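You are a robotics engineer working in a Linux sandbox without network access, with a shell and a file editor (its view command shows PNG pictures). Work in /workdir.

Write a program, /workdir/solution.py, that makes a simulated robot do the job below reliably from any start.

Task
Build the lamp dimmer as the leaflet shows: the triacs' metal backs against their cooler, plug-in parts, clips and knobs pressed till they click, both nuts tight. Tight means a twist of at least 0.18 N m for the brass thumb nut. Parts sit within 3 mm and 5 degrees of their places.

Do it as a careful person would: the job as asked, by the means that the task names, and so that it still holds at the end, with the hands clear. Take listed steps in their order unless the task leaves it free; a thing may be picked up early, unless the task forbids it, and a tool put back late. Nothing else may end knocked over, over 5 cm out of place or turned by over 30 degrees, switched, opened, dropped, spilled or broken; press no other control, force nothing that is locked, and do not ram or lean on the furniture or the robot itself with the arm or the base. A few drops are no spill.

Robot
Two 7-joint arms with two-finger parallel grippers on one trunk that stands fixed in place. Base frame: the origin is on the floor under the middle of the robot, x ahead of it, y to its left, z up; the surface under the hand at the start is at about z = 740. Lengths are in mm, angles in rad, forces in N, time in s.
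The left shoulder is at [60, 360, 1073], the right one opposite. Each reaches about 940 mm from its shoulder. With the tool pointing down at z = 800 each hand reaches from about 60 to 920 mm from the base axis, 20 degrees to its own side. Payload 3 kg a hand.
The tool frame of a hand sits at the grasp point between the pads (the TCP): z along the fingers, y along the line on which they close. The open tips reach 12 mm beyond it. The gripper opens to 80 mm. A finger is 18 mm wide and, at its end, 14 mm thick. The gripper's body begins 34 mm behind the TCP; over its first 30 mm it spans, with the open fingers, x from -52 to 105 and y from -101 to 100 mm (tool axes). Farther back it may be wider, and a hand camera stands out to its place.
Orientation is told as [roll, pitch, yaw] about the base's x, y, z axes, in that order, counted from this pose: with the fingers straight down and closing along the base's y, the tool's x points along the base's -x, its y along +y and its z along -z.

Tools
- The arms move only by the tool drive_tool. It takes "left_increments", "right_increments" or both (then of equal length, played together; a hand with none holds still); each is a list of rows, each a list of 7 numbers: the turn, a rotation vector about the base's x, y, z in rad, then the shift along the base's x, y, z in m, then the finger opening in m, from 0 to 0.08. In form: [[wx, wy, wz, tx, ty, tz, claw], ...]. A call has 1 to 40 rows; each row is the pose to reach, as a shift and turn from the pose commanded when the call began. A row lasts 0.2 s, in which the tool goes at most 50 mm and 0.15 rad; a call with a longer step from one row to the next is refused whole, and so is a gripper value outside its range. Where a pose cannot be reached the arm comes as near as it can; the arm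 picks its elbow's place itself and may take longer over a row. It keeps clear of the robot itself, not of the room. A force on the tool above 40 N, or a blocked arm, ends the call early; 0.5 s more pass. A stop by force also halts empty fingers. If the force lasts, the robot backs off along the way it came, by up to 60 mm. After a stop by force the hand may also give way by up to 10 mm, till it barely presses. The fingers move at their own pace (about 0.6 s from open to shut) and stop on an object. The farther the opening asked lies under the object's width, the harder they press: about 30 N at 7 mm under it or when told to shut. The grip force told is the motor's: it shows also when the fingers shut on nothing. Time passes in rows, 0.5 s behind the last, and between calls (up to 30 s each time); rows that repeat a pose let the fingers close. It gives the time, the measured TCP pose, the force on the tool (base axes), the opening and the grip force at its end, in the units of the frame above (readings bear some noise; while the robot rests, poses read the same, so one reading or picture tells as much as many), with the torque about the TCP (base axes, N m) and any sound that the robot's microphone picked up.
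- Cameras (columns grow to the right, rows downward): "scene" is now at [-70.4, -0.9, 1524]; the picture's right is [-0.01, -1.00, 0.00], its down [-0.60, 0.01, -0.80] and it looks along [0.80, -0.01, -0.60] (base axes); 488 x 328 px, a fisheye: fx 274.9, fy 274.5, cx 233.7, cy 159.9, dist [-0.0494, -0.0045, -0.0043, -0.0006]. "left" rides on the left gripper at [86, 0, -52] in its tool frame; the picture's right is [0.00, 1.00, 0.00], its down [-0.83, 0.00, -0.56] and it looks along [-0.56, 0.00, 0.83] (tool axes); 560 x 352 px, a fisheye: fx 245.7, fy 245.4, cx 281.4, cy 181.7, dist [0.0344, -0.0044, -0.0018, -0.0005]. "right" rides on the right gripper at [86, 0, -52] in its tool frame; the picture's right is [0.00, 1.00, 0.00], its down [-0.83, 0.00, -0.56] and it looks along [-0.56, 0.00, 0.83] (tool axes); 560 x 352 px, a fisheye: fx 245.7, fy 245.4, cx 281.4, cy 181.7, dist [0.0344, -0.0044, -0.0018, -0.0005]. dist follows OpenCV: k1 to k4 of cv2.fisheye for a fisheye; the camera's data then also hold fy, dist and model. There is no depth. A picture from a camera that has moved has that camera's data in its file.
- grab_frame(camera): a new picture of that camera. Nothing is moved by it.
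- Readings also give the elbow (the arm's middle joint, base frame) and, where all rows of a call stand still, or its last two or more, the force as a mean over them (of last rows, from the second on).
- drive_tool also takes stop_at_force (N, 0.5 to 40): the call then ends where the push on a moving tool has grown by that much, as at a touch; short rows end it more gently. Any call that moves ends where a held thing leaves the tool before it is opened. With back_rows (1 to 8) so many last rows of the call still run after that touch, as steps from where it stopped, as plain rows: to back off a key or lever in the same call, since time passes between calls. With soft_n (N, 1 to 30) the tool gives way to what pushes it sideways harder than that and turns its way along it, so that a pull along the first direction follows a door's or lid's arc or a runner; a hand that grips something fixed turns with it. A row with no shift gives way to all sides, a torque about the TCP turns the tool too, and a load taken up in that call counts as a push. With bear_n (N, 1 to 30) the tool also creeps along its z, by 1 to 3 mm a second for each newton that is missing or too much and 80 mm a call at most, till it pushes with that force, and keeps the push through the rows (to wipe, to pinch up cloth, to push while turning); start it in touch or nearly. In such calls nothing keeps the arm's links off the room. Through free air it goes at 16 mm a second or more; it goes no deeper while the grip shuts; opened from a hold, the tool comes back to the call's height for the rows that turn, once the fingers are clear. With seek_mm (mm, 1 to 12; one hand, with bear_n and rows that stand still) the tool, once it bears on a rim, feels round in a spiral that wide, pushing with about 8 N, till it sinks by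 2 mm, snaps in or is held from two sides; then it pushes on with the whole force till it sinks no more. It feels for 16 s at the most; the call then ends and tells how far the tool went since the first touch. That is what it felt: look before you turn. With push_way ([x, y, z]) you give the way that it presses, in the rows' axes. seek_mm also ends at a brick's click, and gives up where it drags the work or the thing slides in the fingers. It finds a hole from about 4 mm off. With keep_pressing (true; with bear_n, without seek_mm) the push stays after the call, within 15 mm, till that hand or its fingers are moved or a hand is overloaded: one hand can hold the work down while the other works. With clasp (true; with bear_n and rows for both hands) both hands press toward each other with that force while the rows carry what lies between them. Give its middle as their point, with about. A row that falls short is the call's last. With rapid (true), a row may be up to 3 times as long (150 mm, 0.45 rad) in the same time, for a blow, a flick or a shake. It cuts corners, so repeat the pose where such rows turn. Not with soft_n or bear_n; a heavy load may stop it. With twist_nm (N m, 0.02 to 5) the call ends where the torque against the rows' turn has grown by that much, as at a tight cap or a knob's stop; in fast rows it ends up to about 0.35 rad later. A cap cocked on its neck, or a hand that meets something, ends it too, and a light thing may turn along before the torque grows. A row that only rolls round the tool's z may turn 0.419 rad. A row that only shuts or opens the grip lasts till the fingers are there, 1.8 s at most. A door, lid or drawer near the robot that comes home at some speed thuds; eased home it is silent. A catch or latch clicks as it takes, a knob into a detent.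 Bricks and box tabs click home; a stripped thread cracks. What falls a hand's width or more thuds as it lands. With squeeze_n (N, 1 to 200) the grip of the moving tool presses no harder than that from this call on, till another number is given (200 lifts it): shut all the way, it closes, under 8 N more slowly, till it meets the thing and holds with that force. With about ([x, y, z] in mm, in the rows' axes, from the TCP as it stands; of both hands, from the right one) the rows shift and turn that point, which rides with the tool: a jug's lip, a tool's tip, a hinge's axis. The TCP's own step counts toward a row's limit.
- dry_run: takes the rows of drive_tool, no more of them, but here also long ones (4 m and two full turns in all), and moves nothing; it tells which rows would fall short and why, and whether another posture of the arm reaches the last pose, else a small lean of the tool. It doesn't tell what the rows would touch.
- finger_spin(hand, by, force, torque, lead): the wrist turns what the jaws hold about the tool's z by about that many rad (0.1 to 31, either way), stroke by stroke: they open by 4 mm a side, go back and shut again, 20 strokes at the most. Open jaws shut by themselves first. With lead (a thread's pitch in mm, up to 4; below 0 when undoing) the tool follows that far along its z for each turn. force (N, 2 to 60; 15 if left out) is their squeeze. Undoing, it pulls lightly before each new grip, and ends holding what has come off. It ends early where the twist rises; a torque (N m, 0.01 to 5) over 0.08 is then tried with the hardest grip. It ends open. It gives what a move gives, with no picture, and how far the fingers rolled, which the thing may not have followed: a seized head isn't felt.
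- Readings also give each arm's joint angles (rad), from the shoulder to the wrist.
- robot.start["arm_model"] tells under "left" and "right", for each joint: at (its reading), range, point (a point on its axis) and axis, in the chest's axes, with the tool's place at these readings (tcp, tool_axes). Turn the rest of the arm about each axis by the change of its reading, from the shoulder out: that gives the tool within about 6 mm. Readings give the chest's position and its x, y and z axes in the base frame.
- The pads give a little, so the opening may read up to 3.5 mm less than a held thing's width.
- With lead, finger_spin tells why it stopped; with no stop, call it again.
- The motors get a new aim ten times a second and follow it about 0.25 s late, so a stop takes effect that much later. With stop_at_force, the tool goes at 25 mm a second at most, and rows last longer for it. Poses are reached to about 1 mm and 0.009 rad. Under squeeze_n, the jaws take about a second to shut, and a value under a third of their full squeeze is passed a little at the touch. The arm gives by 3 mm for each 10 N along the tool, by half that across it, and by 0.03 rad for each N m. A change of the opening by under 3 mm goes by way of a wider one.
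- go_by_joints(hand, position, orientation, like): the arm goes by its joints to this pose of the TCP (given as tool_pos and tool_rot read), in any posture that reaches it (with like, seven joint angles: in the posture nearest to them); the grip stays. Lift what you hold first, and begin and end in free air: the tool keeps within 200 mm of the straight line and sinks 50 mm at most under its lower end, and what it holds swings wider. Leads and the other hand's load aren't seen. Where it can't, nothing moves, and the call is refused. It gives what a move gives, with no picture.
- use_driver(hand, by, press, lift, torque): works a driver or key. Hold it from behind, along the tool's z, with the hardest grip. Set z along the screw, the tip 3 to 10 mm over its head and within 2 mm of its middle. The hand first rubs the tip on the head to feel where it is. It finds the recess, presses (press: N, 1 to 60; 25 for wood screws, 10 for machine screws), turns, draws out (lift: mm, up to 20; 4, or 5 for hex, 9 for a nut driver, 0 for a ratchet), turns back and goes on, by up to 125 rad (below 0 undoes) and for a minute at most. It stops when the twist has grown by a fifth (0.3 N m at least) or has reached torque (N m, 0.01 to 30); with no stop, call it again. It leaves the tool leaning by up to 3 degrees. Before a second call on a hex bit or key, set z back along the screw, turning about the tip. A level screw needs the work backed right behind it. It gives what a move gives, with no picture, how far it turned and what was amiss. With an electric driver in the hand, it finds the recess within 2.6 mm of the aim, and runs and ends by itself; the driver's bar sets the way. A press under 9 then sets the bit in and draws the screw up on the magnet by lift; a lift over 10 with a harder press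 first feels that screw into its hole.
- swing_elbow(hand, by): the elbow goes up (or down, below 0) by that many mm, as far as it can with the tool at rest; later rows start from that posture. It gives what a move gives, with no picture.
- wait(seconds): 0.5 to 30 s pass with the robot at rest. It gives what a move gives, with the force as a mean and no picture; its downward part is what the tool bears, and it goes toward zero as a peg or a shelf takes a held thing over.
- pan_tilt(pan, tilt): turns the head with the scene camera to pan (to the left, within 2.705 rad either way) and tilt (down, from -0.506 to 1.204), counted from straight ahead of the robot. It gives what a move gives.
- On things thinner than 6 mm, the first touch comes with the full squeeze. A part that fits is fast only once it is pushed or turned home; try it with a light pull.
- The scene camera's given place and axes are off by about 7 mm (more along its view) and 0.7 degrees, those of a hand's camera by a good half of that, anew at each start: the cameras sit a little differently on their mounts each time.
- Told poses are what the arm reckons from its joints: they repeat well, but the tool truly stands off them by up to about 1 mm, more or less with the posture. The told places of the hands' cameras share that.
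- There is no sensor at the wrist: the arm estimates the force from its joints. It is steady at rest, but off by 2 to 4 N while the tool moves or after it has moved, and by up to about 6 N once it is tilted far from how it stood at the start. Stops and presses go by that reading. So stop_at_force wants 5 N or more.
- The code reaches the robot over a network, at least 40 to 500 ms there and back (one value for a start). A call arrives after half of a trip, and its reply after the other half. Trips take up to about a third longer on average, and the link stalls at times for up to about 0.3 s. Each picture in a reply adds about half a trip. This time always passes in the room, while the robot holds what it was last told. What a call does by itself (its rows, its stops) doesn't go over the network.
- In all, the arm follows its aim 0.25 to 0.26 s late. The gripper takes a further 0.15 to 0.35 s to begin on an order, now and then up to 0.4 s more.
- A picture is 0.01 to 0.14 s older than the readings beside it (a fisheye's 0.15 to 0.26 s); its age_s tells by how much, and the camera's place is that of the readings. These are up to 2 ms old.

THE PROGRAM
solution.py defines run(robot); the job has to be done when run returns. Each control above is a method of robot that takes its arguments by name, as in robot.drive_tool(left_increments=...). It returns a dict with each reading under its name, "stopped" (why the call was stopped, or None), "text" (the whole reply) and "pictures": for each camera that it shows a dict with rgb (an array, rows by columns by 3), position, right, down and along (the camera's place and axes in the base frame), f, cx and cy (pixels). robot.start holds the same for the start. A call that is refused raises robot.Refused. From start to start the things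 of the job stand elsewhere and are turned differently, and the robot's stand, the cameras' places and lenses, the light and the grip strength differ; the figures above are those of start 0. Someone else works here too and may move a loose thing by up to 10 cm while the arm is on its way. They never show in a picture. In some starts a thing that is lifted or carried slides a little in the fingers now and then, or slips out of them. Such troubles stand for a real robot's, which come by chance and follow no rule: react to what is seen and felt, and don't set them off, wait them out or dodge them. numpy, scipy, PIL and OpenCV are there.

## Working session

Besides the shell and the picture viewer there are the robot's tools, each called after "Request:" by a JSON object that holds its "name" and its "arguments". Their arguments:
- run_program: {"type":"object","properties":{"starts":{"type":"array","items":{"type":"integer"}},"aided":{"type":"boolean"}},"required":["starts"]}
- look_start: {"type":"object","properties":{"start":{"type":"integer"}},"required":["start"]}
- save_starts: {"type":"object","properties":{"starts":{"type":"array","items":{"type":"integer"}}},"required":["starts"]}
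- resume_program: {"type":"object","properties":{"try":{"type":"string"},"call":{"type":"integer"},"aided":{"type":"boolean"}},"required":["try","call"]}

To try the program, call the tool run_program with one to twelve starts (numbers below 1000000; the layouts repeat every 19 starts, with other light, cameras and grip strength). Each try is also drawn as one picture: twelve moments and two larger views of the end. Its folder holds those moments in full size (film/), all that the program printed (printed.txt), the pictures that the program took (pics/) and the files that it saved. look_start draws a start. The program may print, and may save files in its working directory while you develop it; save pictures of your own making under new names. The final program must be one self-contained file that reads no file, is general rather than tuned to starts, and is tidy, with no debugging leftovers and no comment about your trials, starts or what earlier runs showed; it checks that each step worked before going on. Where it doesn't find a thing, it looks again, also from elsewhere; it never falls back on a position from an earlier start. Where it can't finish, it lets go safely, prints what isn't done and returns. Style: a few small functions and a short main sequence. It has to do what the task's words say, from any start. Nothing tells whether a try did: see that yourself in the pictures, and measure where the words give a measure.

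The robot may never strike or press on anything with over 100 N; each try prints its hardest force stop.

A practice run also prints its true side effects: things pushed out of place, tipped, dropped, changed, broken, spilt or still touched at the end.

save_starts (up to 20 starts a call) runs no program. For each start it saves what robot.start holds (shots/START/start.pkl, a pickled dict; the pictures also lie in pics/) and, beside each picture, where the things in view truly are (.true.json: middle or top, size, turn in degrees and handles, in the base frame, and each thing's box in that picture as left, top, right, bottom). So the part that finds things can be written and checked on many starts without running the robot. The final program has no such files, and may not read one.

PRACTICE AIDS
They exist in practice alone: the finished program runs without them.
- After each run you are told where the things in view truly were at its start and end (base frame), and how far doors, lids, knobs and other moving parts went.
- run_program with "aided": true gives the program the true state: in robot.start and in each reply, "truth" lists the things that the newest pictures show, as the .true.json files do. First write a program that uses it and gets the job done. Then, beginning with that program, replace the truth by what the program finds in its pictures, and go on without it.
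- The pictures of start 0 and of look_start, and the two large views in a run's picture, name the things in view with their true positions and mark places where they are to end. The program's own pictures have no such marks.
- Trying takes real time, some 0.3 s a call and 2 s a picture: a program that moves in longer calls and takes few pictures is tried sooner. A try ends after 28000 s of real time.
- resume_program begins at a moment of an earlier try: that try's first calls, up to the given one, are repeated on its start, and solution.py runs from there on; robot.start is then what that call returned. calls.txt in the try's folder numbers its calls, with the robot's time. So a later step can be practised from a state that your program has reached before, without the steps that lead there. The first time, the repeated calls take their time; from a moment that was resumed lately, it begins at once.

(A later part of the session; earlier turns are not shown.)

```bash
cd /workdir; cat src/h_steps.py
```

```text
# ---------------------------------------------------------------- finding a part

def survey(cell, views, ruled_out=()):
    """Finds the loose parts anew, the large ones first."""
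    cell.loose = []
    levels = (28, 38, 50) * bool(cell.built) + (85,) * any(part.shape is COVER for part in cell.built)
    for large in True, False:
        wanted = [kind for kind in missing(cell) if (kind.shape.radius > 40) == large]
        if wanted:
            cell.loose += spot(wanted, views, cell.things(), cell.ground, levels, ruled_out)


def study(cell, part):
    """Looks at a part from several sides till its pose is certain; returns the views, or None if it is not there."""
    arm = cell.arms[int(apply(inv(cell.kit), part.middle[None])[0, 0] > 0)]
    cell.park(cell.other(arm))
    views, target = [], apply(part.T, part.shape.skin[0][::12])
    while len(views) < 5:
        cell.travel(arm, *cell.viewpoint(arm, target, 110 + part.shape.radius / 2, views))
        views.append(cell.look(arm))
        if len(views) > 1:
            best, *rivals = discover(part, views, cell.things(part), cell.ground.prior(part.shape))
            rivals = [rival for rival in rivals if rival.score > best.score - 120]
            if best.is_there and best.edge_fit > .42 and not rivals or not best.is_there and len(views) > 2:
                break
            if best.is_there:
                points, colours, _ = part.shape.skin
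                telling = np.isin(colours, (COLOUR['pin'], COLOUR['metal']))
                part.T, target = best.T, np.vstack([apply(each.T, points[telling | ~telling.any()][::6]) for each in [best] + rivals])
    if best.is_there:
        part.T = best.T
        return views


def find(cell, kind, afresh):
    """A loose part of a kind, close views of it and its seat. The bench is searched again where a part is missing."""
    seats, ruled_out = np.array(cell.open_seats(kind)), []
    for shifted in None, 25, -25, 50:
        if shifted:
            survey(cell, [view for arm in cell.arms for view in sweep(cell, arm, shifted)], ruled_out)
        known = sorted((part for part in cell.loose if part.kind is kind), key=lambda part: apart(part.T, seats)[0].min())
        for part in known if shifted or len(known) == len(seats) and not afresh else []:
            views = study(cell, part)
            if views:
                return part, views, seats[apart(part.T, seats)[0].argmin()]
            cell.loose.remove(part)
            ruled_out.append(part)
            if not shifted:
                break
    raise Trouble(f'no {kind.name} is to be seen')


# ---------------------------------------------------------------- taking and leaving a part

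def grasp(cell, part, grip, views=()):
    """From a pose behind the grip, closes in on the part under the camera's eye and takes hold."""
    arm = grip.arm
    for back in 25, 0:
        views = [*views, cell.look(arm)]
        seen = track(part, views[-1:], cell.things(part))
        if not (seen.is_there or seen.edge_fit > .45) or norm(seen.middle - part.middle) > 5:
            raise Trouble(f'the {part.kind.name} is not where it was')
        part.T = measure(part, views, cell.things(part), 1, 1.5)[0]
        goal = part.T @ grip.G @ shift(z=-back)
        touched = arm.move(goal, stop_at_force=10, rest=1)['stopped']
        if touched and apart(arm.T, goal)[0] > 2:
            raise Trouble(f'the hand met something on its way to the {part.kind.name}')
    arm.steer(arm.T @ shift(z=-.5) if touched else goal)
    arm.move(opening=0, squeeze_n=30)
    if not -4 < arm.width - grip.width < 2.5:
        raise Trouble(f'the fingers did not close on the {part.kind.name} as planned')
    arm.held, arm.grip = part, inv(arm.T) @ part.T
    arm.grip[1, 3] = inv(grip.G)[1, 3]


def pick(cell, part, grip, views):
    arm = grip.arm
    cell.park(cell.other(arm))
    arm.move(opening=grip.opening)
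    cell.travel(arm, grip.tool @ shift(z=-60))
    grasp(cell, part, grip, [view for view in views if view.arm is arm])
    carry(arm, shift(z=25) @ arm.aim, shift(z=75) @ arm.aim, pace=15)


def carry(arm, *poses, **options):
    if arm.move(*poses, **options)['stopped']:
        raise Trouble(f'the {arm.held.kind.name} was not carried on: {arm.reply["stopped"]}')


def in_hand(cell, arm, views):
    """Measures how the part sits in the fingers."""
    part = arm.held
    seen = track(part, views, cell.things(part), (1, .6, 1), (1.5, 2.5, 1.5), arm.T)
    if seen.fit < .62:
        twisted = track(part, views, cell.things(part), 1.5, 6.)
        seen = twisted if twisted.fit > seen.fit + .1 else seen
    if seen.fit < .36:
        raise Trouble(f'the {part.kind.name} does not sit in the fingers as it did')
    part.T, arm.grip = seen.T, inv(arm.T) @ seen.T


def release(arm, opening, back=60):
    """Lets go and draws the hand back."""
    arm.held = None
    arm.move(opening=opening)
    arm.move(arm.aim @ shift(z=-20), arm.aim @ shift(z=-back), pace=20)


def shake_off(cell, arm):
    """Lets go of something that may be hooked on a finger, opening as wide as there is room for."""
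    things, width = cell.fixed + cell.built + cell.other(arm).body(), round(arm.width)
    for back in 12, 48:
        roomy = [more for more in (22, 16, 10) if gaps(hand(min(width + more, 80)), arm.aim[None], things)[0] > .5]
        arm.held = None
        arm.move(opening=width + max(roomy, default=6))
        arm.move(arm.aim @ shift(z=-back), pace=15)


def hand_over(cell, part, first, second, places):
    """Passes the part to the other hand; returns that hand's grip."""
    giver, taker = first.arm, second.arm
    T, q_first, q_second = meeting(cell, part, first, second) or (None,) * 3
    if T is None:
        raise Trouble('the hands cannot meet')
    taker.move(opening=second.width + 8)
    cell.travel(giver, T @ first.G, q_first)
    waiting = T @ second.G @ shift(z=-65)
    cell.travel(taker, waiting, taker.solve(waiting[None], q_second)[0][0])
    in_hand(cell, giver, [cell.look(giver), cell.look(taker)])
    near = [place.changed(cost=place.cost + apart(place.G, second.G)[1] / 10) for place in places
            if place.arm is taker and place.width == second.width and apart(place.G, second.G)[1] < 35]
    choices = pairings([first.changed(G=inv(giver.grip))], near)
    if not choices:
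        raise Trouble(f'the {part.kind.name} cannot be handed over as it sits')
    second = choices[0][2]
    taker.move(part.T @ second.G @ shift(z=-50), rest=1)
    grasp(cell, part, second)
    release(giver, first.width + 8, 70)
    cell.park(giver)
    return second


def push(arm, depth, force):
    """Pushes straight down by up to a depth, or till a force is reached; tells whether something clicked."""
    reply = arm.move(shift(z=-depth) @ arm.aim, stop_at_force=force, pace=3, rest=2)
    return 'snap' in reply.get('heard', '')


def put_down(cell, arm, shunned=()):
    """Leaves the held part at a free place."""
    cell.park(cell.other(arm))
    tool = free_place(cell, arm, shunned)
    cell.travel(arm, shift(z=50) @ tool)
    if not arm.move(shift(z=5) @ tool, stop_at_force=7)['stopped']:
        push(arm, 33, 6)
    release(arm, arm.width + 8)


def reach_for(cell, arm, tool):
    """Brings the shut fingertips to just over a pose."""
    cell.park(cell.other(arm))
    arm.move(opening=0, squeeze_n=10)
    cell.travel(arm, shift(z=50) @ tool)
    arm.move(shift(z=12) @ tool, stop_at_force=10)


def shove(cell, part, arm, tool, step):
    """Pushes a part along the ground with the side of the shut fingertips."""
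    reach_for(cell, arm, tool)
    if not arm.move(tool, stop_at_force=8, pace=4, rest=1)['stopped']:
        arm.move(step @ tool, stop_at_force=9, pace=4)
    gone, way = norm((arm.T - tool)[:2, 3]), unit(step[:3, 3])
    arm.move(shift(*-2 * way) @ arm.aim, shift(*-2 * way[:2], 50) @ arm.aim, pace=15)
    part.T = shift(*way * max(gone - 4, 0)) @ part.T


def set_aside(cell, part, views=None, shunned=()):
    """Lifts a part to a free place."""
    views = views or study(cell, part)
    for grip in pick_options(cell, part, least_gap=-.9)[:1] if views else []:
        pick(cell, part, grip, views)
        put_down(cell, grip.arm, shunned)


def remedies(cell, part, views):
    """The ways to get a part out of a tight spot, with their costs: to lift it, to push it or to lift a neighbour away."""
    found = [(grip.cost, set_aside, part, views) for grip in pick_options(cell, part, least_gap=-.9)[:1]]
    if found and found[0][0] < 6:
        return found
    for arm, tool, step in itertools.islice(ways_out(cell, part), 0 if part.kind.large else 12):
        found.append((3 + norm(step[:3, 3]) / 60 + pick_cost(cell, part, step @ part.T), shove, part, arm, tool, step))
    near = [(gaps(part.shape, part.T[None], [other], 130)[0], other) for other in cell.loose if other is not part]
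    for gap, other in sorted(near, key=lambda pair: pair[0] - 60 * pair[1].kind.large)[:3]:
        if gap < 130 and pick_cost(cell, other, other.T) < 20:
            found.append((3 + gap / 60 + pick_cost(cell, part, part.T, other), set_aside, other, None, [part]))
    return found


def make_room(cell, part, views):
    """Tries one of the best remedies for a part that cannot be taken as it lies."""
    for _, remedy, *details in sorted(remedies(cell, part, views), key=lambda choice: choice[0] + 2 * RANDOM.random())[:1]:
        remedy(cell, *details)


# ---------------------------------------------------------------- seating a part

def registered(cell, arm):
    """A new view whose camera pose is corrected on the board, or on the kit while the board is not in."""
    view, mark = cell.look(arm), (cell.built + cell.fixed)[0]
    others = cell.things(mark) + view.hands
    step, _ = adjust(lambda step: [(view, view.T @ nudge(step), mark, others)], [1] * 3 + [.005] * 3, (5, 3, 2, 2))
    view.T = view.T @ nudge(step)
    return view


def bring(cell, arm, seat):
    """Carries the part to just over its seat; returns the arms whose cameras can watch it there."""
    part, watcher, entry = arm.held, cell.other(arm), arm.held.kind.entry
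    cell.travel(arm, shift(z=entry + 35) @ seat @ inv(arm.grip))
    in_hand(cell, arm, [cell.look(arm)])
    if gaps(hand(round(arm.width)), (seat @ inv(arm.grip))[None], cell.things(part))[0] < -1.5:
        raise Trouble(f'the {part.kind.name} has slid too far in the fingers')
    carry(arm, shift(z=entry + 8) @ seat @ inv(arm.grip), stop_at_force=10)
    points = part.shape.skin[0][::4]
    x, _, z = apply(arm.grip, points).T
    way = [Thing(thing.shape, shift(z=up) @ thing.T) for thing in arm.body() + [part] for up in (-entry - 8, -entry / 2, 45 - entry)]
    watcher.move(opening=80)
    try:
        cell.travel(watcher, *cell.viewpoint(watcher, apply(part.T, points[(np.abs(x) > 9) | (z > 12)][::2]),
                                             110 + part.shape.radius / 2, along=arm.T[:3, 1], avoid=way))
        return cell.arms
    except Trouble:
        cell.park(watcher)
        return [arm]


def line_up(cell, arm, eyes, goal):
    """Brings the held part exactly to a pose, watched by the cameras of some arms."""
    for _ in range(3):
        in_hand(cell, arm, [registered(cell, each) for each in eyes])
        mm, degrees = apart(arm.held.T, goal)
        arm.steer(goal @ inv(arm.grip))
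        if mm < 1.2 and degrees < 2:
            break


def insert(cell, arm, eyes, seat):
    """Lowers the held part into its seat, feeling for the way in where it catches; tells whether it clicked."""
    part, kind = arm.held, arm.held.kind
    enough = kind.entry - (3 if kind.clicks else 1.5) if kind.fastened else 2.5

    def left():
        return part.T[2, 3] - seat[2, 3]

    for _ in range(3):
        line_up(cell, arm, eyes, shift(z=kind.entry + 5) @ seat)
        clicked = push(arm, left() + 2, 7) | (kind.clicks and push(arm, left() + 4, 15))
        caught = not clicked and left() > enough
        if caught:
            clicked = 'snap' in arm.move(bear_n=12, seek_mm=3, push_way=[0, 0, -1], rest=4).get('heard', '')
            clicked |= push(arm, left() + 2, 12 if kind.clicks else 7)
        if kind.clicks and not clicked and -3 < left() < enough:
            clicked = push(arm, left() + 8, 28)
        if not clicked and (caught or kind.clicks):
            in_hand(cell, arm, [registered(cell, each) for each in eyes])
        if clicked or height_in_seat(part, seat) < enough:
            return clicked
        carry(arm, shift(z=kind.entry + 5 - left()) @ arm.aim, pace=8)
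    raise Trouble(f'the {kind.name} does not go in')


def height_in_seat(part, seat):
    """How far a part that has found its seat still stands over it; infinite if it lies beside it or askew."""
    off = part.middle - apply(seat, part.shape.middle[None])[0]
    askew = apart(part.T @ part.kind.same, seat)[1].min() > (15 if part.kind.folds > 2 else 10)
    return np.inf if askew or norm(off[:2]) > 3 or not -4 < off[2] < part.kind.entry + 2 else off[2]


def press_home(cell, part, seat):
    """Presses on the part with the shut fingertips; it has to click, or to lie as low as it can."""
    part.pressed = True
    for arm, tool in touches(cell, part, fingertips(top_of(Part(part.kind, seat))))[:1]:
        reach_for(cell, arm, tool)
        clicked = push(arm, 16, 15) or push(arm, 12, 28)
        left = arm.T[2, 3] - tool[2, 3]
        arm.move(shift(z=50) @ arm.aim)
        if abs(left) < (3.5 if clicked else 2):
            return
    raise Trouble(f'the {part.kind.name} cannot be pressed home')


def tighten(cell, arm, part, seat):
    """Runs the nut down its stud till the twist stops it; the tool is set upright over the stud for each run.

    The fingers may slip on a tight nut at the higher torque, so past the thread's end the lower one is asked."""
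    cell.park(cell.other(arm))
    left = 2 * np.pi * (part.T[2, 3] - seat[2, 3] + 2)
    arm.held, height = None, arm.T[2, 3] - seat[2, 3] if arm.held else 17
    for _ in range(9):
        place = seat[:2, 3] + np.clip((arm.T - seat)[:2, 3], -.7, .7)
        arm.steer(pose([*place, seat[2, 3] + height], upright(arm.T)[:3, :3]), squeeze_n=200)
        reply = arm.read(cell.robot.finger_spin(hand=arm.side, by=float(np.clip(left, 4, 12)), force=25,
                                                torque=.32 if left > 0 else .23, lead=1))
        arm.aim, height, left = arm.T, 17, left - float(reply['fingers rolled'])
        arm.move(opening=38)
        if left < 18 and any(word in (reply['stopped'] or '') for word in ('twist', 'too hard')):
            return
    raise Trouble('the nut does not get tight')


def put_in(cell, part, views, seat):
    """Takes a part, turns it upright if need be and puts it into its seat; tells whether it is fast there."""
    places = seat_options(cell, part, seat)
    first, grip = plan(cell, part, places) or (None, None)
    if not first:
        make_room(cell, part, views)
        raise Trouble(f'the {part.kind.name} had no room to be taken')
    pick(cell, part, first, views)
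    if grip.arm is not first.arm:
        grip = hand_over(cell, part, first, grip, places)
    arm, eyes = grip.arm, bring(cell, grip.arm, grip.seat)
    fast, part.pressed = insert(cell, arm, eyes, grip.seat), False
    if part.shape is NUT:
        tighten(cell, arm, part, seat)
        part.T, eyes, fast = seat, [arm], True
    release(arm, max(grip.opening, arm.opening))
    seen = track(part, [registered(cell, each) for each in eyes], cell.things(part))
    part.T = seen.T
    if not seen.is_there or np.isinf(height_in_seat(part, seat)):
        raise Trouble(f'the {part.kind.name} did not stay in its seat')
    return fast


def fasten(cell, part, seat):
    """Gets a part home that stands loose in its seat."""
    if part.kind.clicks:
        return press_home(cell, part, seat)
    for grip in seat_options(cell, part, seat)[:1]:
        cell.park(cell.other(grip.arm))
        grip.arm.move(opening=38)
        cell.travel(grip.arm, shift(z=50) @ grip.tool)
        tighten(cell, grip.arm, part, seat)
        return release(grip.arm, 38)
    raise Trouble('the nut is out of reach')


def seat_part(cell, part, views, seat):
    """Sees to it that a part is fast in its seat."""
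    standing = height_in_seat(part, seat) < (99 if part.kind.fastened else 2.5) and not part.pressed
    fast = not standing and put_in(cell, part, views, seat)
    low = height_in_seat(part, seat) < 2.8
    if part.kind.fastened and not (fast and low):
        fasten(cell, part, seat)
    elif not low:
        raise Trouble(f'the {part.kind.name} is not all the way down')
    part.T, part.pressed = part.T if part.shape is BOARD else seat, False
    cell.loose.remove(part)
    cell.built.append(part)


# ---------------------------------------------------------------- the job

def clear_hands(cell):
    """Gets both hands empty and out of the way."""
    for arm in sorted(cell.arms, key=lambda arm: arm.held is not None):
        arm.move()
        if arm.held and (arm.width < 2 or arm.squeeze < 5):
            cell.loose = [part for part in cell.loose if part is not arm.held]
            arm.held = None
        if arm.held and not cell.other(arm).held:
            carry(arm, shift(z=max(cell.kit[2, 3] + 100 - lowest(arm.held, arm.held.T), 0)) @ arm.aim, pace=15)
            put_down(cell, arm)
        elif arm.held or arm.squeeze > 5 and arm.width > 2:
            shake_off(cell, arm)
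        elif arm.room(arm.q[None], cell.obstacles(arm))[0] < 20:
            release(arm, arm.opening if arm.width > 2 else 0)
        cell.park(arm)


def build_in(cell, kind):
    """Seats one part of a kind, starting again after each mishap."""
    for attempt in range(ATTEMPTS):
        try:
            if attempt:
                clear_hands(cell)
            return seat_part(cell, *find(cell, kind, afresh=attempt % 4 == 3))
        except (Trouble, cell.robot.Refused) as trouble:
            print(f'Starting again with the {kind.name}: {trouble}')
    raise Trouble(f'a {kind.name} could not be built in')


def doubt_clicked_parts(cell):
    """After the pop of something coming loose, counts the clicked parts that lie on top as loose again."""
    if any(arm.heard_pop for arm in cell.arms):
        for part in [part for part in cell.built if part.kind.clicks and touches(cell, part, fingertips(top_of(part)))]:
            cell.built.remove(part)
            cell.loose.append(part)
    for arm in cell.arms:
        arm.heard_pop = False


def missing(cell):
    """The kinds of the parts that are not yet built in, in the leaflet's order."""
    return [kind for kind in KINDS.values() for _ in cell.open_seats(kind)]


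def leave(cell):
    """Ends with empty hands; what cannot be carried to a free place is set down where it is."""
    try:
        clear_hands(cell)
    except (Trouble, cell.robot.Refused):
        for arm in cell.arms:
            if arm.held:
                arm.move(shift(z=-300) @ arm.aim, stop_at_force=6)
                release(arm, arm.width + 8)


def run(robot):
    cell = Cell(robot)
    try:
        survey(cell, get_bearings(cell))
        for _ in range(3 * len(missing(cell))):
            if missing(cell):
                build_in(cell, missing(cell)[0])
                doubt_clicked_parts(cell)
    except (Trouble, robot.Refused) as trouble:
        print(f'Giving up, as {trouble}.')
    leave(cell)
    if missing(cell):
        print('Not built in:', ', '.join(kind.name for kind in missing(cell)))
```

```bash
cd /workdir; cat src/g_grips.py
```

```text
# ---------------------------------------------------------------- choosing grips

def across(axis, middle, size, turned=np.eye(4), cost=0.):
    """A block of a part that the fingers can take across one of its axes."""
    T = {'x': turn('z', -90), 'y': np.eye(4), 'z': turn('x', 90)}[axis]
    return shift(*middle) @ turned @ T, np.abs(T[:3, :3].T @ size), cost


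HOLDS = dict(
    board=[across('y', (0, -11, 4.6), (60, 10.3, 9))]
    + [hold for s in BOTH for hold in (across('x', (58 * s, -4, 4.6), (12.3, 27, 9)), across('y', (22 * s, 26, 7), (21, 9.2, 14)))],
    cover=[across('y', (0, 5, 88), (66, 12, 10)), across('x', (0, 5, 81), (67, 12, 24), cost=2)],
    cooler=[across('y', (0, 0, 23), (20, 24, 16)), across('x', (0, 2, 23), (19.5, 20, 16), cost=.5), across('z', (0, -10.5, 25), (90, 3, 20))]
    + [hold for s in BOTH for hold in (across('x', (42 * s, 1.5, 7), (8, 21, 14)), across('y', (40 * s, 0, 23), (12, 24, 16)),
                                       across('y', (42 * s, 1.5, 7), (8, 21, 14)), across('x', (39.6 * s, 2, 23), (12.8, 20, 16)))],
    triac=[across(axis, (0, 0, 10.5), (16, 5, 21)) for axis in 'xy'],
    clip=[across(axis, (0, 0, 20.3), (14, 5.3, 10)) for axis in 'xy'] + [across(axis, (0, 0, 7), (14, 13.6, 14), cost=3) for axis in 'xy'],
    choke=[across('x', (0, 0, 16), (11, 21, 21)), across('y', (0, 0, 1.6), (15, 28, 3)), across('z', (0, 0, 14.2), (11, 9, 28.6), cost=5)]
    + [across('y', (0, 0, 16), (10, 25, 7), turn('x', a)) for a in range(-45, 46, 15)],
    fuse=[across(axis, (0, 0, 9), (24, 10, 18)) for axis in 'xyz'],
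    capacitor=[across(axis, (0, 0, 9.5), (26, 10, 19)) for axis in 'xyz'],
    nut=[across('y', (0, 0, 10), (7, 26, 10))],
    knob=[across('y', (0, 0, 8.5), (7, 23, 17))])


@functools.lru_cache(maxsize=None)
def grips(kind):
    """The ways to hold a kind of part: the tool's poses in its frame, the widths, and how poor each hold is."""
    rows = []
    for H, (a, width, b), extra in HOLDS[kind.name]:
        face = np.stack(np.meshgrid(np.arange(.5 - a / 2, a / 2), 0, np.arange(.5 - b / 2, b / 2)), -1).reshape(-1, 3)
        flips = (0, 180) if kind.folds == 1 or H[2, 1] > .9 else (0,)
        for angle in range(0, 360, 10):
            T = H @ turn('y', angle)
            (x, _, z), weight = apply(turn('y', -angle), face).T, apply(inv(T), kind.mark[None])[0]
            for aside in np.arange(-int(x.max() / 4), int(x.max() / 4) + 1) * 4.:
                under = np.abs(x - aside) < 8.3
                for depth in (3.4, 5, 7, 9, 12, 16):
                    tips = z[under].min() + depth
                    touch = np.c_[x, z][under & (z < tips - 1) & (z > tips - 17)]
                    if len(touch) > 20 and tips < z.max() + 9:
                        lever = norm(np.r_[touch.mean(0), 0] - weight[[0, 2, 1]]) / np.sqrt(kind.shape.radius)
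                        cost = extra + 4 / norm(touch.std(0)) + 40 / len(touch) + .3 * lever + abs(aside - touch[:, 0].mean()) / 12
                        rows += [(T @ shift(aside, 0, tips - 12.1) @ turn('z', flip), round(width), cost) for flip in flips]
    G, width, cost = (np.array(column) for column in zip(*rows))
    free = clearance(G[:, None] @ [shift(z=-back) for back in (-.8, 10)], width + 3, [Thing(kind.shape, np.eye(4))]) > .6
    return G[free], width[free], cost[free]


def clearance(paths, openings, things, limit=5.):
    """The least gap between the things and the hand along each path of tool poses."""
    gap = np.full(len(paths), float(limit))
    for opening, step in itertools.product(np.unique(openings), range(paths.shape[1])):
        rows = np.flatnonzero((openings == opening) & (gap > -1))
        if len(rows):
            gap[rows] = np.minimum(gap[rows], gaps(hand(int(opening)), paths[rows, step], things, limit))
    return gap


def tilt(tools):
    return np.degrees(np.arccos(np.clip(-tools[..., 2, 2], -1, 1)))


class Grip:
    """An arm, the pose of its tool in the part's frame, the part's width there, and where the tool is to go."""

    def __init__(self, arm, G, width, cost=0., tool=None, number=None, opening=None):
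        self.arm, self.G, self.width, self.cost, self.tool, self.number = arm, G, width, cost, tool, number
        self.opening = opening or width + 8

    def changed(self, **values):
        return Grip(**{**vars(self), **values})

    @property
    def seat(self):
        return self.tool @ inv(self.G)


def options(cell, part, T, lifts, most_tilt, favoured=(), least_gap=1.):
    """The grips with which the arms can come to a part at a pose, and lift it from there; best first."""
    G, width, cost = grips(part.kind)
    number, things = np.tile(np.arange(len(G)), part.kind.folds), cell.things(part)
    G, width = (part.kind.same[:, None] @ G).reshape(-1, 4, 4), width[number]
    tools = T @ G
    cost = np.where(tilt(tools) <= most_tilt, cost[number] + (tilt(tools) / 40) ** 2 + .3 * RANDOM.random(len(G)), np.inf)
    cost[apply(tools, hand(20).corners)[..., 2].min(1) < cell.kit[2, 3] - 7.5] = np.inf
    rows = np.argsort(cost - 3 * np.isin(number, favoured))[:min(np.isfinite(cost).sum(), 1400)]
    paths = np.concatenate([tools[rows, None] @ [shift(z=-back) for back in (0, 12, 30, 60)],
                            [shift(z=up) for up in lifts] @ tools[rows, None]], 1)
    gap = clearance(paths, width[rows] + 4, things, 6)
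    rows, paths, gap = (values[gap > least_gap] for values in (rows, paths, gap))
    roomy = clearance(paths, width[rows] + 9, things, 2) >= np.minimum(gap, 2)
    cost[rows] += np.where(gap > 1, 4 / np.maximum(gap, 1), 8 - 4 * gap) - .6 * roomy
    found = []
    for arm in cell.arms if len(rows) else []:
        q, strain = arm.solve(tools[rows])
        strain += arm.solve(shift(z=max(lifts)) @ tools[rows], q)[1] + arm.solve(tools[rows] @ shift(z=-60), q)[1]
        strain[gaps(LINK, arm.links(q), things, 12).reshape(len(q), -1).min(1) < 12] = np.inf
        found += [Grip(arm, G[k], width[k], cost[k] + more / 6, tools[k], number[k], width[k] + 4 + 5 * wide)
                  for k, more, wide in zip(rows, strain, roomy) if np.isfinite(more)]
    return sorted(found, key=lambda grip: grip.cost)


def pick_options(cell, part, favoured=(), least_gap=1.):
    return options(cell, part, part.T, (30, 70), 55, favoured, least_gap)


def seat_options(cell, part, seat):
    """All grips from which an arm can seat the part, each with the tool's best pose at the seat."""
    found = options(cell, part, seat, (10, 22, part.kind.entry + 35), 2 if part.shape is NUT else 45)
    best = {(grip.arm, grip.number): grip for grip in found[::-1]}
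    return [grip.changed(G=same @ grip.G) for grip in best.values() for same in part.kind.same]


def between_hands(pairs):
    """For pairs of grips: the least gap when either hand opens and backs off while the other holds the part."""
    gap, backs = np.full(len(pairs), 6.), [shift(z=-back) for back in (0, 18, 45)]
    for order in pairs, [pair[::-1] for pair in pairs]:
        paths = np.array([inv(holding.G) @ leaving.G for holding, leaving in order])[:, None] @ backs
        held, opened = np.array([(holding.width, leaving.width + 8) for holding, leaving in order]).T
        for width in np.unique(held):
            rows = np.flatnonzero((held == width) & (gap > 0))
            gap[rows] = np.minimum(gap[rows], clearance(paths[rows], opened[rows], [Thing(hand(int(width)), np.eye(4))], 6))
    return gap


def pairings(firsts, seconds, worst=np.inf):
    """The pairs of grips in which one hand can take the part from the other, with their costs; best first."""
    def column(grips, value):
        return np.array([value(grip) for grip in grips], float)

    if not firsts or not seconds:
        return []
    facing = column(firsts, lambda grip: grip.G[:3, 2]) @ column(seconds, lambda grip: grip.G[:3, 2]).T
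    cost = column(firsts, lambda grip: grip.cost)[:, None] + column(seconds, lambda grip: grip.cost) + 2 + 3 * np.clip(facing + .5, 0, 1)
    cost[(facing > -.1) | (column(firsts, lambda grip: grip.arm.sign)[:, None] == column(seconds, lambda grip: grip.arm.sign))] = np.inf
    rows, found = np.flatnonzero(cost + 1 < worst), []
    rows = rows[np.argsort(cost.ravel()[rows] + 1.2 * np.log(RANDOM.random(len(rows))))][:12000]
    for chunk in np.split(rows, range(1000, len(rows), 1000)) if len(rows) else []:
        pairs = [(firsts[row // len(seconds)], seconds[row % len(seconds)]) for row in chunk]
        found += [(total + 8 / gap - 1, *pair) for total, gap, pair in zip(cost.ravel()[chunk], between_hands(pairs), pairs) if gap > 1.5]
        if len(found) > 150:
            break
    return sorted((pairing for pairing in found if pairing[0] < worst), key=lambda pairing: pairing[0])


def meeting(cell, part, first, second):
    """The part's pose low over the mat at which both arms can hold it, with their joint angles, or None."""
    left, right = (grip.G[:3, 2] for grip in sorted((first, second), key=lambda grip: -grip.arm.sign))
    y = unit(right - left)
    x = unit(np.cross(y, -(left + right) + [.001, .002, .003]))
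    upright = inv(pose(part.shape.middle, np.c_[x, y, np.cross(x, y)]))
    poses = np.array([pose(apply(cell.kit, np.array([[0, -115., height]]))[0]) @ turn('z', yaw) @ turn('x', roll) @ turn('y', pitch) @ upright
                      for height in (140, 210) for yaw in (-35, 0, 35) for roll in (-20, 0, 20) for pitch in range(0, 360, 30)])
    cost, angles = (poses[:, 2, 3] - cell.kit[2, 3]) / 70, []
    for grip in first, second:
        q, strain = grip.arm.solve(poses @ grip.G)
        cost += strain + grip.arm.solve(poses @ grip.G @ shift(z=-70), q)[1] + tilt(poses @ grip.G) / 45
        angles.append(q)
    for k in np.argsort(cost)[:min(np.isfinite(cost).sum(), 40)]:
        (a, b), (qa, qb) = (first.arm, second.arm), (q[k:k + 1] for q in angles)
        things = cell.things(part)
        if min(a.room(qa, things + [Thing(LINK, T) for T in b.links(qb)], load=False)[0],
               b.room(qb, things + [Thing(LINK, T) for T in a.links(qa)], load=False)[0]) >= 20:
            return poses[k], qa[0], qb[0]


def plan(cell, part, places):
    """The firm grip that takes a part and the grip that seats it, which may be the other hand's; or None."""
    best = {(place.arm, place.number): place for place in places}
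    picks = [pick for pick in pick_options(cell, part, [place.number for place in places]) if grips(part.kind)[2][pick.number] < 7]
    direct = [(pick.cost + best[pick.arm, pick.number].cost, pick, best[pick.arm, pick.number]) for pick in picks if (pick.arm, pick.number) in best]
    cost, pick, place = min(direct, key=lambda choice: choice[0], default=(np.inf, None, None))
    for _, first, second in pairings(picks[:600], [] if part.kind.large else places, cost - 2)[:60:4]:
        if meeting(cell, part, first, second):
            return first, second
    return pick and (pick, place.changed(G=pick.G))


# ---------------------------------------------------------------- choosing free places

@functools.lru_cache(maxsize=None)
def hand_room(radius):
    return Shape([drum(0, 0, 2 * radius, 3, 45, 'hand', faint=True), drum(0, 0, min(5 * radius, 210), 45, 150, 'hand', faint=True)], 50)


def lowest(part, T):
    return apply(T, part.shape.corners)[..., 2].min(-1)


def freedom(cell, part, poses):
    """A mark for how much room a hand would have round the part at each pose."""
    feet = np.array([shift(*(T @ shift(*part.shape.middle))[:2, 3], lowest(part, T)) for T in poses])
    rings = sum(gaps(hand_room(round(part.shape.radius) + more), feet, cell.things(part), 1) > 0 for more in (0, 5, 10, 16, 22))
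    return rings + gaps(part.shape, poses, [other for other in cell.loose if other is not part], 60) / 30


def free_place(cell, arm, shunned=()):
    """The tool's pose at which the held part hangs just over a free place, far from some shunned things."""
    part, things, large = arm.held, cell.obstacles(arm), arm.held.kind.large
    lie = upright(part.T) if large else part.T if tilt(arm.T) < 35 else DOWN @ arm.grip
    lie = pose(axes=lie[:3, :3]) @ shift(*-part.shape.middle)
    xs, ys = (range(-450, 451, 25), range(-110, 141, 25)) if part.shape is COVER else (range(-340, 341, 20), range(-132, 116, 19))
    spots = apply(cell.kit, np.array([(x, y, 0.) for x in xs for y in ys] * 2))
    poses = np.array([shift(*spot) @ turn('z', RANDOM.uniform(-1, 1) * (50 if large else 100)) @ lie for spot in spots])
    poses[:, 2, 3] += cell.kit[2, 3] - lowest(part, poses)
    reach = np.max([norm(spots - each.pivots[0]) for each in ([arm] if large else cell.arms)], 0)
    cost = norm(spots - part.middle) / 400 + reach / 140 - freedom(cell, part, poses) - gaps(part.shape, poses, shunned, 170) / 20
    cost += 8 * (gaps(part.shape, shift(z=2) @ poses, things, 1) < 0)
    for each in [] if large else cell.arms:
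        cost += 6 * np.isinf(each.solve(np.array([shift(*spot) @ shift(z=110) @ DOWN for spot in spots]))[1])
    cost[apply(inv(cell.kit) @ poses, part.shape.corners)[..., 1].min(1) < -195] = np.inf
    poses = shift(z=18 if large else 8) @ poses
    q, strain = arm.solve(poses @ inv(arm.grip))
    cost = np.where(arm.room(q, things, 3) >= 2, cost + strain / 2, np.inf)
    if np.isinf(cost.min()):
        raise Trouble(f'no place to put the {part.kind.name} down')
    return poses[cost.argmin()] @ inv(arm.grip)


def fingertips(point):
    """Poses of the tool, turned and leaning in all ways, in which the shut fingertips are at a point."""
    return np.array([shift(*point) @ turn('z', yaw) @ turn('y', lean) @ DOWN @ shift(z=-12.1)
                     for yaw in range(0, 360, 15) for lean in (0, -12, 12, -25, 25)])


def touches(cell, part, tools, step=np.eye(4)):
    """The arms and those of the poses to which the shut fingers can come down and then make a step; best first."""
    ways = [np.eye(4) + (step - np.eye(4)) * share for share in np.linspace(0, 1, int(norm(step[:3, 3]) / 10) + 2)]
    ways += [shift(z=up) @ way for up in (15, 50) for way in (ways[0], step)]
    gap, found = clearance(np.array(ways) @ tools[:, None], np.zeros(len(tools)), cell.things(part)), []
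    tools, gap = tools[gap > 1], gap[gap > 1]
    for arm in cell.arms if len(tools) else []:
        q, strain = arm.solve(tools)
        strain += arm.solve(step @ tools, q)[1] + arm.solve(shift(z=50) @ tools, q)[1]
        cost = strain / 6 + tilt(tools) / 12 + 3 / gap
        found += [(cost[k], arm, tools[k]) for k in np.flatnonzero(np.isfinite(cost))]
    return [touch[1:] for touch in sorted(found, key=lambda touch: touch[0])]


def top_of(part):
    """The point of a part's upper side that lies over its coloured body."""
    above = part.mark + [0, 0, 100]
    return above - [0, 0, min(cast([part], above, np.array([[0., 0, -1]]))[0][0], 100)]


def beside(part, way, height):
    """Poses of the tool in which the shut fingertips stand close behind a part, to push it along a way."""
    points = apply(part.T, part.shape.wire) - part.mark
    points = points[(np.abs(np.cross(points, way)[:, 2]) < 16) & (points[:, 2] + part.mark[2] > height - 2)]
    tools = fingertips([*(part.mark + way * (points @ way).min(initial=0))[:2], height])
    tools[:, :3, 3] -= way * (np.abs(way @ tools[:, :3, :2]) @ [9, 14] + 3.5)[:, None]
    return tools[gaps(hand(0), tools, [part]) > 2]


def ways_out(cell, part):
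    """Arms, poses of their tools and steps with which the fingertips can push a part; to roomy places first."""
    steps = np.array([turn('z', way) @ shift(far) @ turn('z', -way) for way in range(0, 360, 20) for far in (15, 30, 50, 80)])
    paths = np.eye(4) + (steps[:, None] - np.eye(4)) * np.linspace(0, 1, 9)[:, None, None]
    gap = gaps(part.shape, (shift(z=3) @ paths @ part.T).reshape(-1, 4, 4), cell.things(part), 1).reshape(len(steps), -1)
    scrape = np.clip(np.minimum(gap[:, 0], 0) - gap.min(1), 0, None)
    gain = freedom(cell, part, steps @ part.T) - scrape + 2 * RANDOM.random(len(steps))
    x, y, _ = apply(inv(cell.kit) @ steps, part.middle[None])[:, 0].T
    good = (y > min(y.mean() - 5, -175)) & (np.abs(x) < 480) & (scrape < 4)
    heights = np.arange(lowest(part, part.T) + 2, apply(part.T, part.shape.corners)[:, 2].max() - 2, 2.5)
    for step in steps[good][np.argsort(-gain[good])]:
        found = (touch for height in heights for touch in touches(cell, part, beside(part, unit(step[:3, 3]), height), step))
        yield from ((*touch, step) for touch in itertools.islice(found, 1))


def pick_cost(cell, part, T, gone=None):
    """What the best grip would cost if the part lay at a pose and a neighbour were gone."""
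    imagined = copy.copy(cell)
    imagined.loose = [other for other in cell.loose if other not in (part, gone)]
    return min((grip.cost for grip in pick_options(imagined, Part(part.kind, T))), default=20)
```

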